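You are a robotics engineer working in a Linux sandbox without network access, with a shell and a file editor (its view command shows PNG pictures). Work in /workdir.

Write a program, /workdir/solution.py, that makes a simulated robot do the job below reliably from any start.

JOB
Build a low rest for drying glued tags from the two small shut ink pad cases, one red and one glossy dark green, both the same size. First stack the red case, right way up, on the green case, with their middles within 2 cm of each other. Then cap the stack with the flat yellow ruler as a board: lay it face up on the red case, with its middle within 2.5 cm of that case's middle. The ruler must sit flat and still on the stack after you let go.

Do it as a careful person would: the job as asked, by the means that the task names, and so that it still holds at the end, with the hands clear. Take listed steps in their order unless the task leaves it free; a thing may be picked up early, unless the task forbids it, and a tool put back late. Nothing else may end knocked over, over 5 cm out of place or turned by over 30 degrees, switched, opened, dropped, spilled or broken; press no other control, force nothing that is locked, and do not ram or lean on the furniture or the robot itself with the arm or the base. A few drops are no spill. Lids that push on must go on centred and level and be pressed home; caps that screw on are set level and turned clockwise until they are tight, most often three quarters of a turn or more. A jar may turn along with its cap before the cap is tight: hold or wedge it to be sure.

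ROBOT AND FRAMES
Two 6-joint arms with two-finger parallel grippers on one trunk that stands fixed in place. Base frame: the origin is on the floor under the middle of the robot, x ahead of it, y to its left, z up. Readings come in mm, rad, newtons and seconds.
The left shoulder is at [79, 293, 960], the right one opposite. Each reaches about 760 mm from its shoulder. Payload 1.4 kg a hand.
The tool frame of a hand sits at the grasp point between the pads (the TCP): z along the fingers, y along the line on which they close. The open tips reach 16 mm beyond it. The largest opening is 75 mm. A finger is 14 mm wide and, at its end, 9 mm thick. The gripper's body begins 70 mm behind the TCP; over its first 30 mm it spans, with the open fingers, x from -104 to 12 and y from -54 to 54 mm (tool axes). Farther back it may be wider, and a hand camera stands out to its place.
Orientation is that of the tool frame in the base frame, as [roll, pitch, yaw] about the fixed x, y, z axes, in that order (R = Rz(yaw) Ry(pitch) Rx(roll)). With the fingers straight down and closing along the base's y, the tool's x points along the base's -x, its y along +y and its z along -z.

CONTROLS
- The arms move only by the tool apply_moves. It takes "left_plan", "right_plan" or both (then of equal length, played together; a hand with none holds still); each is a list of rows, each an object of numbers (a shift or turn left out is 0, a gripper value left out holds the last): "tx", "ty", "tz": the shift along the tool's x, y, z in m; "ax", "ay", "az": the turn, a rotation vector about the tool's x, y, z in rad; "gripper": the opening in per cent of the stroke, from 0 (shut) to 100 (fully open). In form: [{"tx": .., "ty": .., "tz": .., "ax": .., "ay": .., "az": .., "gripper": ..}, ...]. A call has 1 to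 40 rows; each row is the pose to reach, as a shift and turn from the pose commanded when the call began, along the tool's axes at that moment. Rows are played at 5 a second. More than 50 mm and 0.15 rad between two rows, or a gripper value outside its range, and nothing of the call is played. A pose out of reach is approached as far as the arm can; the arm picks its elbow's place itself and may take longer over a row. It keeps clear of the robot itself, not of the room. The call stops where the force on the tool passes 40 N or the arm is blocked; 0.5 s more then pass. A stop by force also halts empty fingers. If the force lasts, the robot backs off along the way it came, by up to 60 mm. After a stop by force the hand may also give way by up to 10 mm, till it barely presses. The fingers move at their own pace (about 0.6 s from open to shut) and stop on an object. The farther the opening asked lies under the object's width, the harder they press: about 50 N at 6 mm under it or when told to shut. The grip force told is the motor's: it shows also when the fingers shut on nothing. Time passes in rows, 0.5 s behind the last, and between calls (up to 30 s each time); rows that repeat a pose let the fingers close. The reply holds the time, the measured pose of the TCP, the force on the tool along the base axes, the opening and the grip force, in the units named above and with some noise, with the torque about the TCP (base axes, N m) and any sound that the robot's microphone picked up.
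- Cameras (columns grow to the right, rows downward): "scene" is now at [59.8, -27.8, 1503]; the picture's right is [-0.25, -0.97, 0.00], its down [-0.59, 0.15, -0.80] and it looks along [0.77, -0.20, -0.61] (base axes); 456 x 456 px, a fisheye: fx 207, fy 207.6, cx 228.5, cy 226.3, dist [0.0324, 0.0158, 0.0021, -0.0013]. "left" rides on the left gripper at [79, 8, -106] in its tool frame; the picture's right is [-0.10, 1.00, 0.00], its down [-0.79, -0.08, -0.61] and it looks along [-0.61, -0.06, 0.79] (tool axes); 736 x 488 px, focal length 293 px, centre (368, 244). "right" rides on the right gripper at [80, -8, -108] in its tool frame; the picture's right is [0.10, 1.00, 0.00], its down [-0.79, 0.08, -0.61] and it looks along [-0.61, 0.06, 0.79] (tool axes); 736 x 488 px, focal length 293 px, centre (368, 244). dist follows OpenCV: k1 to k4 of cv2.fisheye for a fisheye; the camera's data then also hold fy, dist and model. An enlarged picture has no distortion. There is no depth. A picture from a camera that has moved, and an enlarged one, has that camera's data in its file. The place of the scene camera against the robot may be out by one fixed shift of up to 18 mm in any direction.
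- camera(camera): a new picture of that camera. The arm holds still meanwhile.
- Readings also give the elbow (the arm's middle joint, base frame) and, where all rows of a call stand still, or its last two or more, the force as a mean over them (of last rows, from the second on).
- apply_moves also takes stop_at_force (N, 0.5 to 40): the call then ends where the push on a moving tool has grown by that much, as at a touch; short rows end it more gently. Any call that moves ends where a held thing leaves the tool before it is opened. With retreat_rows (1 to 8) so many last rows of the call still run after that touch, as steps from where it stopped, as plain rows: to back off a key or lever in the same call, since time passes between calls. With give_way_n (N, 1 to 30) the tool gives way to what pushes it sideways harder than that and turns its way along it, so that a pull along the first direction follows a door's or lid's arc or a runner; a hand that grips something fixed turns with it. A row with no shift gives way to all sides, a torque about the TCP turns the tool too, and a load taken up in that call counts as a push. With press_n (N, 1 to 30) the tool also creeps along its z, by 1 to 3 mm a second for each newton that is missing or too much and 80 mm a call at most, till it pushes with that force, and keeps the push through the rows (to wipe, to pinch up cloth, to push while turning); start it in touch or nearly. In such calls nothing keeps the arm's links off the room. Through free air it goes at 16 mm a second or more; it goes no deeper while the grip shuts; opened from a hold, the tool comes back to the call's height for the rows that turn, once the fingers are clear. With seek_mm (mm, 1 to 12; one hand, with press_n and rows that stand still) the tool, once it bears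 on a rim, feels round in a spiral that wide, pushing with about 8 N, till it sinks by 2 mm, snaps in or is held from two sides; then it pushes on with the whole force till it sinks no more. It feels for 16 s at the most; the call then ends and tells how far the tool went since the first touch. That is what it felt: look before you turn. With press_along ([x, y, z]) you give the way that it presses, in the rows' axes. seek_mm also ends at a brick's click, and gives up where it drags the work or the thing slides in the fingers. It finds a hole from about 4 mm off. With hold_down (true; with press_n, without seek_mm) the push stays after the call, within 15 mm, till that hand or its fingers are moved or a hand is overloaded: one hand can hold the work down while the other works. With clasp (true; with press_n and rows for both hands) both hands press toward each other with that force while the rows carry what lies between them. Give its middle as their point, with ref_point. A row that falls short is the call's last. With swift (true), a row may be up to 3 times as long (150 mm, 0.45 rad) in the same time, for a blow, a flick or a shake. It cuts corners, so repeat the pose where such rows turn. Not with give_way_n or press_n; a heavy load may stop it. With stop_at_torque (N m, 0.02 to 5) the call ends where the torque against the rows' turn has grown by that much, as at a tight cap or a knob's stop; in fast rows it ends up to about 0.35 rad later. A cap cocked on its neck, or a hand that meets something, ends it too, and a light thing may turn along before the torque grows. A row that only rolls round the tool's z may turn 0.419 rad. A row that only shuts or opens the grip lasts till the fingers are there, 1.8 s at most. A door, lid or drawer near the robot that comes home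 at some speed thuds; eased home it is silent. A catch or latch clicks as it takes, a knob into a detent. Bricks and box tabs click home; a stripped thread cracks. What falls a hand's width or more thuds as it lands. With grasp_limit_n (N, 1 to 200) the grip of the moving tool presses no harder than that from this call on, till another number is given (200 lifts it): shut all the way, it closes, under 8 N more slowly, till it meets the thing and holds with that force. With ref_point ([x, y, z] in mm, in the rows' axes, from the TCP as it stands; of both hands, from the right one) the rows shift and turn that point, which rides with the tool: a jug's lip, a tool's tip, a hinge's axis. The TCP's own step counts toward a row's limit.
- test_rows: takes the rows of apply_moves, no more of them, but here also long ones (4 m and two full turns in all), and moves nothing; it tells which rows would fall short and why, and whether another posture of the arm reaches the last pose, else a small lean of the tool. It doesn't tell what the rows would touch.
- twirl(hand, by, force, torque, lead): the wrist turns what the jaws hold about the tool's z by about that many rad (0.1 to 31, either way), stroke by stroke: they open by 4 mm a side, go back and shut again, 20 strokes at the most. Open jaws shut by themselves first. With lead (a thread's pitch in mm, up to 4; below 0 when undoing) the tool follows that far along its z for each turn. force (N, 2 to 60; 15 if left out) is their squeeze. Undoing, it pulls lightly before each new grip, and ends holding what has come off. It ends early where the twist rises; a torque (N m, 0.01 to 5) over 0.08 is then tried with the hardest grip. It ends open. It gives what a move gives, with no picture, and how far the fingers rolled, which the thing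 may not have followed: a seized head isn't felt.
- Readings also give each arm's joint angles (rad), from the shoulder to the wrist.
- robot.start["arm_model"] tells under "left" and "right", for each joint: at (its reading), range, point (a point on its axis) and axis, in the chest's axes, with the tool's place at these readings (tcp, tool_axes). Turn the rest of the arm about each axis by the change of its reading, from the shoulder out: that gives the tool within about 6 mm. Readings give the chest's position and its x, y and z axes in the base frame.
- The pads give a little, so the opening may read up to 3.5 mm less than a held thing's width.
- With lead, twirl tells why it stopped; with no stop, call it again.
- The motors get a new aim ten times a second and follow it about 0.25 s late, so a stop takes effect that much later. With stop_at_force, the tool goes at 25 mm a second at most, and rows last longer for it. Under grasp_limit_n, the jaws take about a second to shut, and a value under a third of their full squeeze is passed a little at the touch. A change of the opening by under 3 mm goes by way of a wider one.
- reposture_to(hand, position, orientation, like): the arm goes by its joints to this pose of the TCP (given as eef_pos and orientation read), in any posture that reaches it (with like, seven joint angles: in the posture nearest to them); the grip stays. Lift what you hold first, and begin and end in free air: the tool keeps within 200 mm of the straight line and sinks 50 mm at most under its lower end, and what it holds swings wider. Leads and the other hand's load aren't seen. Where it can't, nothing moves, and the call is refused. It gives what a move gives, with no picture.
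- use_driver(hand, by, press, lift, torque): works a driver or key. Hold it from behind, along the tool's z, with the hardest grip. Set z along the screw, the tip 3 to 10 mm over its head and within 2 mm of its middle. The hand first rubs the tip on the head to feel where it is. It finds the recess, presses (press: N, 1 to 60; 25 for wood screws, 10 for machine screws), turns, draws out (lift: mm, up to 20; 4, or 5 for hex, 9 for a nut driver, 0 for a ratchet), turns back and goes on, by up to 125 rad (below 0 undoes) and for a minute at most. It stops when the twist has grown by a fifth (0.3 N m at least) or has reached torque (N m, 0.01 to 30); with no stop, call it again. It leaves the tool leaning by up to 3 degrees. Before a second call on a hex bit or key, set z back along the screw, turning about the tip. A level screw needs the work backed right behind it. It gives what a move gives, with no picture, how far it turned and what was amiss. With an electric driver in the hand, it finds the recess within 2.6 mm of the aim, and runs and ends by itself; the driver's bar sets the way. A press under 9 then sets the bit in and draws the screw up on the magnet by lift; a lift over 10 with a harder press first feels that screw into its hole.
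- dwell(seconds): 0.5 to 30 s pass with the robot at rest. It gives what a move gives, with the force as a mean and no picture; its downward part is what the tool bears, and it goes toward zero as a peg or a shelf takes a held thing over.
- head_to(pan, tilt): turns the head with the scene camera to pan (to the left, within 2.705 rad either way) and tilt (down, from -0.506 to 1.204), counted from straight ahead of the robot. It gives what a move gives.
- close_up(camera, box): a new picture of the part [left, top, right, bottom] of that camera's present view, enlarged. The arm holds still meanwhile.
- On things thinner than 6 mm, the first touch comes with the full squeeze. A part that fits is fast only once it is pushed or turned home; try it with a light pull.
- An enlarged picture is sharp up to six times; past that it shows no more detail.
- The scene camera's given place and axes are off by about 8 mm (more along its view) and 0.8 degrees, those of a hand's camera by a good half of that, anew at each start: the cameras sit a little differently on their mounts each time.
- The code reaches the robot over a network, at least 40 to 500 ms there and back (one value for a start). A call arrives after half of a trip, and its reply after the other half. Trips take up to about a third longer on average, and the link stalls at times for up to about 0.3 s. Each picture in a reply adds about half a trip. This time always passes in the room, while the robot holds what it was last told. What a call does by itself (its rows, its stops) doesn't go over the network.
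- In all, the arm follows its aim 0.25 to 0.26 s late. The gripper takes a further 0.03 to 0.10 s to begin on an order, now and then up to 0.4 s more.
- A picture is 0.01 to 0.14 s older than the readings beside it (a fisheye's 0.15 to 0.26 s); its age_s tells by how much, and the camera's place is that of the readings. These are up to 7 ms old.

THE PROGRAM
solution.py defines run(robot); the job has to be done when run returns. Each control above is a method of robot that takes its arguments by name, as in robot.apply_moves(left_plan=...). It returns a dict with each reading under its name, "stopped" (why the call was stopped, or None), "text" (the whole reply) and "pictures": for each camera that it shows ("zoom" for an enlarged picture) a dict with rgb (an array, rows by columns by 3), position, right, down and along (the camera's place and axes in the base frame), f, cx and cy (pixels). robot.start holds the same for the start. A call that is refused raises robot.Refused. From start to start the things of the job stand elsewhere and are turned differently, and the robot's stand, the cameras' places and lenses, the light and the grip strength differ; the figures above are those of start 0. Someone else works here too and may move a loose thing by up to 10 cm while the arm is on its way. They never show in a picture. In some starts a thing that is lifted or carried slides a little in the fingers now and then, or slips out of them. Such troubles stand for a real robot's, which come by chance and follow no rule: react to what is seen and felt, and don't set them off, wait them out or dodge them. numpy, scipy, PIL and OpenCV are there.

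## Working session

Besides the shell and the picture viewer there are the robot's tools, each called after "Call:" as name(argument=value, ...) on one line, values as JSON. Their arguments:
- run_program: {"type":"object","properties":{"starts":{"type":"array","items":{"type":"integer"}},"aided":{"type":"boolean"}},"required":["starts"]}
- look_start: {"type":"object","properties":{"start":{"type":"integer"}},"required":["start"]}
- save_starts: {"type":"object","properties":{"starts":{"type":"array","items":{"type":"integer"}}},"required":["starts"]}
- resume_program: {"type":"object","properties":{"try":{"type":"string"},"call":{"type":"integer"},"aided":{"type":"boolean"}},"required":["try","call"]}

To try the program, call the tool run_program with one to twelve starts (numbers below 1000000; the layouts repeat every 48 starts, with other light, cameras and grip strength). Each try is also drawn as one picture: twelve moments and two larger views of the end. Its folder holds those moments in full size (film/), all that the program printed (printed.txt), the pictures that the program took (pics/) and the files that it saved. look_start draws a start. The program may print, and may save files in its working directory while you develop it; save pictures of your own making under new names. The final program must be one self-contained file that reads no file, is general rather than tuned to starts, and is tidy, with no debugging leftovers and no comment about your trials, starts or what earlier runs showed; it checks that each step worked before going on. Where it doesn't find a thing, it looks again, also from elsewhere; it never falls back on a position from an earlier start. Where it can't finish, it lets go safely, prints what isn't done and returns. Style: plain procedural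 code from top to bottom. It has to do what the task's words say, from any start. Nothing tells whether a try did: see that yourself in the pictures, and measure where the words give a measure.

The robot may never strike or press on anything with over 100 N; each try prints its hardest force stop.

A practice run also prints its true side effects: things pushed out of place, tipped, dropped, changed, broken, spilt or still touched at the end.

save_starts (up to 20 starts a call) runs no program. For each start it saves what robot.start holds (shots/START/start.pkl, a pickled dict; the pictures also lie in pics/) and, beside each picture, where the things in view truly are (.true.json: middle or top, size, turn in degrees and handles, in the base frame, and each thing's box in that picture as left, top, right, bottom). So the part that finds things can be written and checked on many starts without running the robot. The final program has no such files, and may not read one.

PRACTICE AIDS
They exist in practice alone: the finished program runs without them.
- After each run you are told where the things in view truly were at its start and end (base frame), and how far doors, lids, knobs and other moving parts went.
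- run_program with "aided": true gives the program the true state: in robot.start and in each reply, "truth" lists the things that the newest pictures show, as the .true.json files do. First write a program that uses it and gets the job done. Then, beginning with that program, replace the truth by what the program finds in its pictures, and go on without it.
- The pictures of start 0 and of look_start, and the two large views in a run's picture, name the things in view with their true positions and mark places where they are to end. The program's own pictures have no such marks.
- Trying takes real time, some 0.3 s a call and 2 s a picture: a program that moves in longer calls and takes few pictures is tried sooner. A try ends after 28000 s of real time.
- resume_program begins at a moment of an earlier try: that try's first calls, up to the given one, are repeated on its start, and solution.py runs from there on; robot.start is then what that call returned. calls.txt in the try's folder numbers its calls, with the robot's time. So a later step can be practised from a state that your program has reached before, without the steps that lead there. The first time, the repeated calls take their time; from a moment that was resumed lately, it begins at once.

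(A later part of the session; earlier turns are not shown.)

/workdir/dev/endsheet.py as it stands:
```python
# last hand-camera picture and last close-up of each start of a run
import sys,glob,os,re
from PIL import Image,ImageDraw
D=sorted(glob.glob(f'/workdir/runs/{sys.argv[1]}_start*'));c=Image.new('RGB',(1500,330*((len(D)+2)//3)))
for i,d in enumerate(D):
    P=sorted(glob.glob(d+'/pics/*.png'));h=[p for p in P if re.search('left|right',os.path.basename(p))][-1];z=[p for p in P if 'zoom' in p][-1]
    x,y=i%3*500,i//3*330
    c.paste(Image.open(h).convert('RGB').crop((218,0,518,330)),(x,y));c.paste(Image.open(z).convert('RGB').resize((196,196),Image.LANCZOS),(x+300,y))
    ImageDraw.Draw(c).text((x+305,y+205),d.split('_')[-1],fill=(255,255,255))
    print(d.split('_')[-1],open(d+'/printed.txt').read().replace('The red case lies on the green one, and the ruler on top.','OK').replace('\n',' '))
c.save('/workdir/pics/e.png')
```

```bash
cd /workdir; sed -n 1080,1542p solution.py
```

```text
    return skewed[costs.argmin(0), np.arange(len(tools))], costs.min(0)


def goals_on(side, support):
    """Poses for a thing on top of the support, and their costs: it may stop a little short of the middle."""
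    T = state.things[support]
    short, yaw = grid([0, 4, 8, 12], np.arange(0, np.pi, 5 * DEG))
    towards = SHOULDER[side] - T[:3, 3]
    x, y = T[:2, 3, None] + short * towards[:2, None] / np.linalg.norm(towards[:2])
    yaw = np.r_[yaw, yaw + np.pi] + heading(T)
    return flat_pose(np.tile(x, 2), np.tile(y, 2), T[2, 3] + SIZE[support][2], yaw), np.tile(short / 6, 2) ** 2


def footprints(name, poses):
    """Points of the table under a thing at these poses and a little round it."""
    length, width, _ = SIZE[name]
    points = carry_points(poses, top_points(name) * [1 + 40 / length, 1 + 70 / width, 0])
    points[..., 2] = TABLE
    return points


def clutter_at(points):
    """Share of each set of points that was not bare table when the head camera last looked."""
    view = state.wide
    return 1 - sample(view.bare, project(view, camera_pose(view, state.error["scene"]), points)).mean(1)


def from_edge(poses):
    """How far the table under these poses is from its edge, past which the head camera saw a wide stretch of floor."""
    view, points = state.wide, poses[:, :3, 3] * [1, 1, 0] + TABLE * UP
    eye = camera_pose(view, state.error["scene"])
    floor = cv2.morphologyEx(np.uint8(1 - view.bare), cv2.MORPH_OPEN, np.ones((51, 51), np.uint8))
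    pixels = sample(cv2.distanceTransform(1 - floor, cv2.DIST_L2, 5), project(view, eye, points)[None])[0]
    return pixels * np.linalg.norm(points - eye[:3, 3], axis=1) / view.f


def crowding(name, spots):
    """Cost of having a thing on the table at these poses, by its nearness to the other two."""
    points = footprints(name, spots)
    return sum(penalty(distance_to(other, T, points).min(1), 5.0) for other, T in state.things.items() if other != name)


def free_spots(name):
    """Poses in which to lay a thing on the table, and their costs."""
    x, y, yaw = grid(np.arange(380, 621, 40), np.arange(-160, 201, 40), np.arange(0, 2 * np.pi, 15 * DEG))
    spots = flat_pose(x, y + state.middle, TABLE, yaw)
    costs = 20 * clutter_at(footprints(name, spots))
    if state.held and state.held.origin[2, 3] < TABLE + 1:
        spots, costs = np.r_[spots, [state.held.origin]], np.r_[costs, 0]
    costs = costs + crowding(name, spots)
    best = np.argsort(costs)[:800]
    return spots[best], costs[best]


def choose(name, support, sides):
    """The cheapest next carry of a thing: straight to its support, or to a spot on the table for a new grip.

    With no support the thing is only laid aside.
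    """
    tools, grip_costs = grips(name)
    now = hand(state.held.side) @ state.held.T if state.held else state.things[name]

    def cheapest(side, goals, goal_costs, final):
        if state.held:
            options = holds = np.linalg.inv([state.held.T, state.held.taken])
            costs = np.array([0, 6])
        else:
            options, costs = approaches(side, name, tools)
            holds, costs = tools, costs + grip_costs
        swing = np.abs(wrap(heading(goals) - heading(now)))
        ending = hand_cost(side, name, goals[:, None] @ holds, crowded=not final)
        total = costs + (goal_costs + 0.2 * swing)[:, None] + ending
        goal, grip = np.unravel_index(total.argmin(), total.shape)
        return SimpleNamespace(side=side, grip=options[grip], goal=goals[goal], final=final, cost=total.min())

    def onward(side, spots):
        goals, goal_costs = goals_on(side, support)
        ending = (goal_costs[:, None] + hand_cost(side, name, goals[:, None] @ tools, crowded=False)).min(0)
        return (grip_costs + ending + hand_cost(side, name, spots[:, None] @ tools)).min(1)

    plans = [cheapest(side, *goals_on(side, support), True) for side in sides if support]
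    if all(plan.cost > DETOUR_COST for plan in plans):
        spots, costs = free_spots(name)
        if support:
            costs = costs + DETOUR_COST + np.minimum(*(onward(side, spots) for side in SHOULDER))
        elif state.held:
            costs = costs + gap_between(spots, now) / 30
        plans += [cheapest(side, spots, costs, False) for side in sides]
    return min(plans, key=lambda plan: plan.cost)


def plan_pull(side):
    """The cheapest way to set the shut fingertips on the red case's lid and slide it nearer over the table.

    The hand is rolled to one side: so it can lean farther, and reach farther, before its camera meets the table.
    """
    T = state.things["red"]
    out = np.arctan2(*(T[1::-1, 3] - SHOULDER[side][1::-1]))
    short, tilt, roll, aside = grid([0, 5, 10], DEG * np.arange(30, 67, 4), DEG * np.array([-45, 45]),
                                    DEG * np.arange(-60, 61, 20))
    tips = flat_pose(*T[:2, 3], TABLE + SIZE["red"][2], out) @ hand_pose(-short, 0, TIP_HALF_WIDTH, 0, tilt)
    tools = tips @ flat_pose(0, 0, -TIP_REACH, roll)
    pulls = flat_pose(-PULL * np.cos(out + aside), -PULL * np.sin(out + aside), 0, 0)
    costs = (short / 5 + tilt + 2 * aside ** 2 + 20 * clutter_at(footprints("red", pulls @ T))
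             + crowding("red", pulls @ T) + hand_cost(side, "red", tools) + hand_cost(side, "red", pulls @ tools))
    best = costs.argmin()
    return SimpleNamespace(side=side, press=tools[best], pull=pulls[best], cost=costs[best])


def handover():
    """The cheapest way to turn the held ruler over: tilt it, and let the other hand pinch it and tilt it on."""
    giver, taker = state.held.side, OTHER[state.held.side]
    spots, spot_costs = free_spots("ruler")
    giving, plans = np.linalg.inv(state.held.T), []
    for sign, along, lean, flip in zip(*grid([-1, 1], giving[0, 3] + [-95, 95], [-0.4, 0, 0.4], [0, np.pi])):
        pinch = pose((along, 5 * sign, 0), (sign * np.pi / 2, 0, 0))
        taking = pinch @ pose(rotvec=(0, lean, 0)) @ pose(rotvec=flip * UP)
        rulers = [spots @ pose(height * UP, (sign * roll * DEG, 0, 0))
                  for height, roll in ((50, 45), (55, 90), (30, 130))]
        give, takes = rulers[0] @ giving, [ruler @ taking for ruler in rulers]
        apart = (wrist_axes(giver, give)[0] - wrist_axes(taker, takes[0])[0])[:, 1] * np.sign(SHOULDER[giver][1])
        costs = (spot_costs + abs(lean) + penalty(145 - abs(along), 20.0) + penalty(apart - 130, 30.0)
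                 + hand_cost(giver, "ruler", give) + sum(hand_cost(taker, "ruler", tools) for tools in takes))
        best = costs.argmin()
        plans.append(SimpleNamespace(give=give[best], takes=[tools[best] for tools in takes], cost=costs[best]))
    return min(plans, key=lambda plan: plan.cost)


def viewpoint(side, name, near, lowest, margin):
    """A tool pose at least lowest above near, and close to it, from which the hand's camera sees the thing well.

    If it can be, margin pixels round the thing are in sight too.
    """
    ahead, aside, up = grid(np.arange(-180, 61, 20), np.arange(-150, 151, 25), lowest + np.arange(0, 91, 30))
    shifts = np.c_[ahead, aside, up] @ flat_pose(0, 0, 0, heading(near))[:3, :3].T
    poses = flat_pose(*shifts.T, 0) @ near
    lens, eye = state.lens[side], state.mount[side]
    clear = past_gripper(lens, state.reply[side + "_gripper_width"] if state.held else OPENING.get(name, STROKE))
    if state.held:
        clear = cover(lens, eye, [carry_points(state.held.T, corners(state.held.name))], clear)
    clear = cv2.blur(clear, (2 * margin + 1,) * 2, borderType=cv2.BORDER_CONSTANT)
    seen_as = np.linalg.inv(poses) @ state.things[name]
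    shown = sum(sample(clear, project(lens, eye, carry_points(seen_as, points))).mean(1)
                for points in (corners(name), top_points(name))) / 2
    cost = np.linalg.norm(shifts, axis=1) / 100 - 8 * shown + np.minimum(penalty(room(side, poses), 5.0), 50)
    if state.held:
        carried = poses @ state.held.T
        cost += 2 * clutter_at(footprints(state.held.name, carried)) + 6 * np.exp(-from_edge(carried) / 50)
    return poses[cost.argmin()]


# ---------------------------------------------------------------- the job

def holding():
    """Tells whether the held thing is still in the fingers."""
    held = state.held
    if held and abs(state.reply[held.side + "_gripper_width"] - SIZE[held.name][1] + 1) > 5:
        print(f"Lost hold of {TITLE[held.name]}.")
        state.held = None
    return state.held is not None


def look_at(side, name, near, lowest):
    """Bring the hand's camera to a view of a thing from above the tool pose near, and locate it."""
    opening = None if state.held else OPENING.get(name, STROKE) if state.calibrated[side] else STROKE
    for extra, margin in ((0, 20 if state.sighted[side] else 60), (50, 70)):
        if not move(side, viewpoint(side, name, near, lowest + extra, margin), opening=opening):
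            return False
        view = hand_view(side)
        if holding():
            check_hold(view)
        if locate(view, name):
            return True
    return False


def sight(side, name):
    """First look with an arm: steep and from high up, because its readings may still be far out."""
    place = state.things[name][:3, 3]
    out = place - SHOULDER[side]
    near = hand_pose(*place, np.arctan2(out[1], out[0]), np.interp(np.linalg.norm(out[:2]), [450, 700], [0.1, 0.5]))
    state.sighted[side] = look_at(side, name, near, 140)
    return state.sighted[side]


def reach_for(plan, name):
    """Bring the open fingers down round a thing, watching that it stays put; tells whether they are there."""
    side, before = plan.side, state.things[name]
    up = before[:3, 2]

    def grasp(height=0.0):
        return pose(height * up) @ state.things[name] @ plan.grip

    def unmoved():
        return locate(hand_view(side), name, [state.things[name]]) and alike(before, state.things[name], 14, 6 * DEG)

    if not (move(side, raised(grasp(30), 30), grasp(30), step=20.0, opening=OPENING[name]) and unmoved()):
        return False
    on_table = before[2, 3] < TABLE + 1
    if not move(side, grasp(14), step=10.0):
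        return False
    borne = lower(side, grasp(), -up, 0.0 if name == "red" else 8.0 if on_table else 4.0)
    there = unmoved()
    if there and name == "ruler":  # its ends are out of the hand's sight
        view = close_view(name, state.things[name])
        there = not runs_on(view, camera_pose(view, state.error["scene"]), state.things[name], view.clear, 14)
    left = miss(side, grasp())[0]
    return there and abs(left @ grasp()[:3, 1]) < 8 and -left @ up < 5 and (borne or name == "red" or not on_table)


def grip(side, name):
    """Shut the fingers on a thing and lift it; tells whether it came along."""
    origin = state.things.pop(name)
    T = np.linalg.inv(hand(side)) @ origin
    T = turn_about(T[:3, 3], np.cross(T[:3, 1], [0, np.sign(T[1, 1]), 0])) @ T  # the pads square and centre it
    T[1, 3] = 0
    state.held = SimpleNamespace(side=side, name=name, origin=origin, T=T, taken=T)
    state.grips += 1
    set_opening(side, 0, rows=7)
    if holding():
        check_hold(hand_view(side))
        state.held.taken = state.held.T
        rise(side, LIFT[name])
    if holding():
        check_hold(hand_view(side))
        return True
    set_opening(side, OPENING[name])
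    rise(side, 55)
    return False


def draw_nearer(sides):
    """Slide the red case, which no grip can reach, toward a shoulder; tells whether there was a way to try."""
    plan = min(map(plan_pull, sides), key=lambda plan: plan.cost)
    side, before = plan.side, state.things["red"]
    if plan.cost == np.inf or before[2, 3] > TABLE + 1:
        return False
    print("The red case is out of reach for a grip; sliding it nearer.")
    if look_at(side, "red", plan.press, 60) and alike(before, state.things["red"], 20, 10 * DEG):
        plan = plan_pull(side)
        if plan.cost < np.inf and move(side, raised(plan.press, 45), raised(plan.press, 16), step=15.0, opening=0):
            if lower(side, plan.press, -UP, 8.0) and push_aim(side, plan.pull[:3, 3] - 4 * UP, step=6.0):
                state.things["red"] = plan.pull @ state.things["red"]
            rise(side, 55)
    return True


def take(side, name, support):
    """Pick a thing up in the way that best suits laying it on the support; tells whether it is held."""
    if not state.sighted[side] and not sight(side, name):
        return False
    for _ in range(4):
        plan = choose(name, support, [side])
        expected = state.things[name] @ plan.grip
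        if plan.cost == np.inf or not look_at(side, name, expected, 70):
            return False
        plan = choose(name, support, [side])
        if plan.cost == np.inf:
            if name == "red":
                draw_nearer([side])
            return False
        if alike(expected, state.things[name] @ plan.grip, 25, 15 * DEG):
            if reach_for(plan, name):
                return grip(side, name)
            rise(side, 55)
    return False


def plan_carry(support):
    """Where the held thing goes next: to its support or a spot on the table, and failing these straight down.

    A case that has sunk in the fingers can swing open and hang by its lid, so it is laid down for a new grip.
    """
    held = state.held
    loose = held.name == "red" and held.sunk > 6 and state.grips < 5
    if loose:
        print("The red case doesn't sit well in the fingers; laying it down for a new grip.")
    plan = choose(held.name, None if loose else support, [held.side])
    if plan.cost == np.inf:
        plan = choose(held.name, None, [held.side])
    if plan.cost == np.inf:
        plan.goal, plan.grip = resting(held.name, hand(held.side) @ held.T), np.linalg.inv(held.taken)
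    return plan


def set_down(plan, support):
    """Lower the held thing onto its goal, watching that the support stays put; tells whether it is there."""
    side, name = plan.side, state.held.name

    def tool(height):
        return raised(plan.goal, height) @ plan.grip

    above = np.clip(-miss(side, tool(0))[0][2], 35, LIFT[name])
    if not (move(side, tool(above), tool(18), step=20.0) and holding()):
        return False
    view = hand_view(side)
    if check_hold(view):
        measured = np.linalg.inv(state.held.T)
        if hand_cost(side, name, (plan.goal @ measured)[None], crowded=not plan.final) < np.inf:
            plan.grip = measured
    if plan.final:
        before = state.things[support]
        locate(view, support)
        if not alike(before, state.things[support], 25, 10 * DEG):
            return False
        plan.goal = pose(state.things[support][:3, 3] - before[:3, 3]) @ plan.goal
    if plan.final and name == "ruler":  # only the head sees how far along it is held
        held = state.held
        T, sign = hand(side) @ held.T, -np.sign(held.T[0, 0])
        view = close_view(name, T)
        slid = pose((sign * far_end(view, camera_pose(view, state.error["scene"]), T, sign), 0, 0))
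        held.T, held.taken, plan.grip = held.T @ slid, held.taken @ slid, np.linalg.inv(slid) @ plan.grip
    borne = lower(side, tool(0), -UP, 8.0 if name == "red" else 0.0)
    left = miss(side, tool(0))[0]
    return not plan.final or name == "ruler" or borne and left[2] > -10


def let_go():
    """Open the fingers, draw the hand back and see where the thing lies."""
    side, name = state.held.side, state.held.name
    relax(side)
    check_hold(hand_view(side))
    state.things[name], state.held = resting(name, hand(side) @ state.held.T), None
    set_opening(side, SIZE[name][1] + 6, rows=3)
    set_opening(side, OPENING[name], rows=4)
    rise(side, 60)
    locate(hand_view(side), name)


def put(support):
    """Carry the held thing to its support and let go of it; if that can't be done, lay it on the table."""
    side = state.held.side
    for target in (support, support, support, None, None):
        plan = plan_carry(target)
        if plan.final:
            found = look_at(side, support, plan.goal @ plan.grip, 45 if support == "green" else 35)
            if not holding():
                return
            ready = found and (support == "green" or state.things[support][2, 3] > TABLE + 10)
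            plan = plan_carry(support if ready else None)
        if set_down(plan, support):
            break
        if holding():
            rise(side, 30)
        if not holding():
            return
    if holding():
        let_go()


def turn_over():
    """Turn the held ruler over by passing it to the other hand; it stays held if that can't be done."""
    giver, taker = state.held.side, OTHER[state.held.side]
    plan = handover()
    if plan.cost == np.inf or not (move(giver, raised(plan.give, 35), plan.give, step=20.0) and holding()):
        return
    takes = [pose(-miss(giver, plan.give)[0]) @ plan.takes[0]] + plan.takes[1:]
    before = takes[0] @ pose((0, 0, -70))
    if not (move(taker, raised(before, 80), before, opening=OPENING["ruler"]) and move(taker, takes[0], step=12.0)):
        park(taker)
        return
    push_aim(taker, *miss(taker, takes[0]))
    set_opening(taker, 0, rows=7)
    set_opening(giver, OPENING["ruler"])
    state.held = None
    move(giver, hand(giver) @ pose((0, 0, -70)), step=15.0)
    park(giver)
    move(taker, *takes[1:], step=20.0)
    set_opening(taker, 25)
    move(taker, hand(taker) @ pose((0, 0, -70)), step=10.0)


def unseen():
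    return [name for name in SIZE if name not in state.seen]


def survey():
    """Find all things: with the head camera, and what that doesn't show with those of the hands."""
    state.seen = set()
    for side in SHOULDER:
        park(side)
    for pan in (0.0, -0.5, 0.5):
        if unseen():
            turn_head(pan, 0.95)
            view = head_view([560 * np.cos(pan), 560 * np.sin(pan), TABLE], 85)
            for name in 2 * list(SIZE)[::-1]:
                if name in unseen() and name in state.things:
                    locate(close_view(name, state.things[name]), name)
                if name in unseen():
                    find_anywhere(view, name)
    for side, sign in (("right", -1), ("left", 1)):
        for x, y, tilt in ((480, 130, 0.2), (340, 130, 0.0), (400, 480, 0.1)):
            if unseen():
                move(side, hand_pose(x, sign * y, TABLE + 190, np.arctan2(sign * (y - 300), x), tilt), opening=STROKE)
                view = hand_view(side)
                for name in unseen():
                    if not (name in state.things and locate(view, name)):
                        find_anywhere(view, name)
        park(side)
    if unseen() == ["green"] and "green" in state.things and lies_on("red", "green", 30):
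        state.seen.add("green")  # it is hidden under the red case


def lies_on(name, support, within):
    T, base = state.things[name], state.things[support]
    return is_level(T) and abs(T[2, 3] - base[2, 3] - SIZE[support][2]) < 3 and gap_between(T, base) < within


def next_step():
    """The thing to move next and its support, or None when the job is done."""
    if not lies_on("red", "green", 16):
        return ("ruler", None) if state.things["ruler"][2, 3] > TABLE + 1 else ("red", "green")
    if not state.face_up:
        return "ruler", None
    return None if lies_on("ruler", "red", 18) else ("ruler", "red")


def build():
    """Look and carry in turn until the rest stands; gives what is amiss, or None."""
    for turn in range(ROUNDS + 1):
        survey()
        if unseen():
            return "could not find " + " and ".join(TITLE[name] for name in unseen())
        step = next_step()
        if step is None:
            return None
        name, support = step
        state.middle = np.mean([T[1, 3] for T in state.things.values()]) / 2  # between the things and straight ahead
        state.wide = head_view([560, state.middle, TABLE], 85)
        plan = choose(name, support, SHOULDER)
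        if plan.cost == np.inf:  # an arm's reach is known well only once it has looked for itself
            for side in SHOULDER:
                sight(side, name)
                park(side)
            plan = choose(name, support, SHOULDER)
        if plan.cost == np.inf and turn < ROUNDS and name == "red" and draw_nearer(SHOULDER):
            continue
        if plan.cost == np.inf or turn == ROUNDS:
            return f"could not lay {TITLE[name]} on {TITLE.get(support, 'the table')}"
        turning = name == "ruler" and not state.face_up
        if turning:
            sight(OTHER[plan.side], name)
            park(OTHER[plan.side])
        if take(plan.side, name, support) and turning:
            turn_over()
        if holding():
            put(support)


def run(robot):
    begin(robot)
    try:
        trouble = build()
    except robot.Refused as refusal:
        trouble = f"a call was refused ({refusal})"
        if holding():
            put(None)
    if trouble is None:
        print("The red case lies on the green one, and the ruler on top.")
    elif {"red", "green"} <= set(state.things) and lies_on("red", "green", 16):
        print(f"The cases are stacked, but the ruler is not in place on them: {trouble}.")
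    else:
        print(f"The cases are not stacked and the ruler is not in place: {trouble}.")
```

```bash
cd /workdir; python dev/endsheet.py 049; ls pics/e.png; python - <<'E'
import numpy as np
d={700:((655,-92),(650,-86),(654,-90)),703:((634,-109),(634,-112),(637,-110)),709:((656,-165),(653,-165),(656,-168)),713:((716,2),(711,4),(716,4)),717:((607,-119),(605,-119),(607,-119)),722:((535,-90),(535,-89),(536,-91)),726:((625,-112),(620,-112),(622,-113)),731:((654,-113),(652,-114),(656,-115)),735:((674,46),(671,43),(675,47)),740:((632,-176),(629,-177),(633,-180)),744:((674,47),(670,49),(661,37)),749:((646,-161),(641,-163),(647,-163))}
for k,(r,g,u) in d.items(): print(k, round(np.hypot(*np.subtract(r,g)),1), round(np.hypot(*np.subtract(u,r)),1))
E
for r in runs/048_* runs/049_*; do echo $r: $(cat $r/printed.txt | tr '\n' '|'); done; grep -il thud runs/048_*/calls.txt runs/049_*/calls.txt
```

```text
start700 OK 
start703 OK 
start709 OK 
start713 OK 
start717 The red case doesn't sit well in the fingers; laying it down for a new grip. The red case doesn't sit well in the fingers; laying it down for a new grip. OK 
start722 OK 
start726 OK 
start731 OK 
start735 Lost hold of the ruler. OK 
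start740 OK 
start744 Lost hold of the ruler. OK 
start749 OK 
pics/e.png
700 7.8 2.2
703 3.0 3.2
709 3.0 3.0
713 5.4 2.0
717 2.0 0.0
722 1.0 1.4
726 5.0 3.2
731 2.2 2.8
735 4.2 1.4
740 3.2 4.1
744 4.5 16.4
749 5.4 2.2
runs/048_start624: The red case lies on the green one, and the ruler on top.|
runs/048_start627: The red case lies on the green one, and the ruler on top.|
runs/048_start630: The red case lies on the green one, and the ruler on top.|
runs/048_start634: The red case lies on the green one, and the ruler on top.|
runs/048_start638: The red case lies on the green one, and the ruler on top.|
runs/048_start642: The red case lies on the green one, and the ruler on top.|
runs/048_start645: The red case doesn't sit well in the fingers; laying it down for a new grip.|Lost hold of the ruler.|The red case lies on the green one, and the ruler on top.|
runs/048_start648: The red case lies on the green one, and the ruler on top.|
runs/048_start653: The red case lies on the green one, and the ruler on top.|
runs/048_start656: Lost hold of the ruler.|The red case lies on the green one, and the ruler on top.|
runs/048_start660: The red case lies on the green one, and the ruler on top.|
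runs/048_start667: The red case lies on the green one, and the ruler on top.|
runs/049_start700: The red case lies on the green one, and the ruler on top.|
runs/049_start703: The red case lies on the green one, and the ruler on top.|
runs/049_start709: The red case lies on the green one, and the ruler on top.|
runs/049_start713: The red case lies on the green one, and the ruler on top.|
runs/049_start717: The red case doesn't sit well in the fingers; laying it down for a new grip.|The red case doesn't sit well in the fingers; laying it down for a new grip.|The red case lies on the green one, and the ruler on top.|
runs/049_start722: The red case lies on the green one, and the ruler on top.|
runs/049_start726: The red case lies on the green one, and the ruler on top.|
runs/049_start731: The red case lies on the green one, and the ruler on top.|
runs/049_start735: Lost hold of the ruler.|The red case lies on the green one, and the ruler on top.|
runs/049_start740: The red case lies on the green one, and the ruler on top.|
runs/049_start744: Lost hold of the ruler.|The red case lies on the green one, and the ruler on top.|
runs/049_start749: The red case lies on the green one, and the ruler on top.|
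```

View /workdir/pics/e.png

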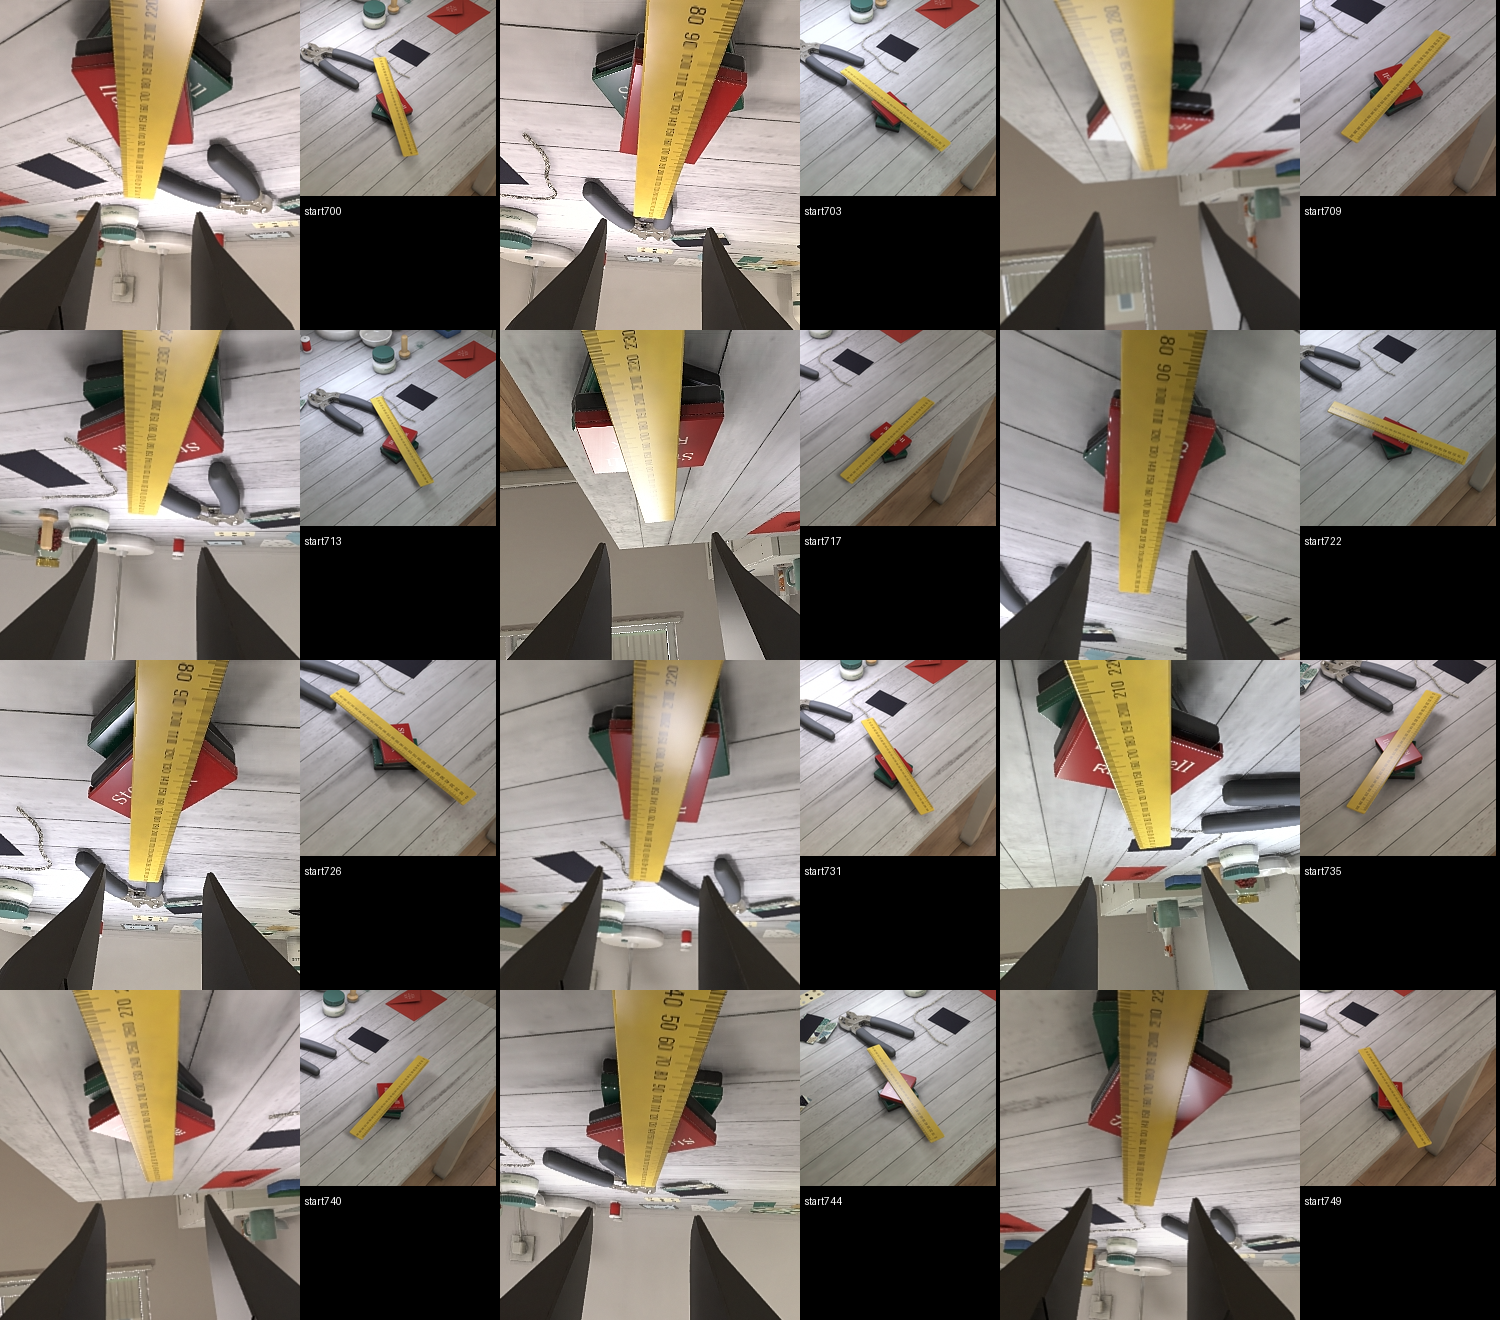

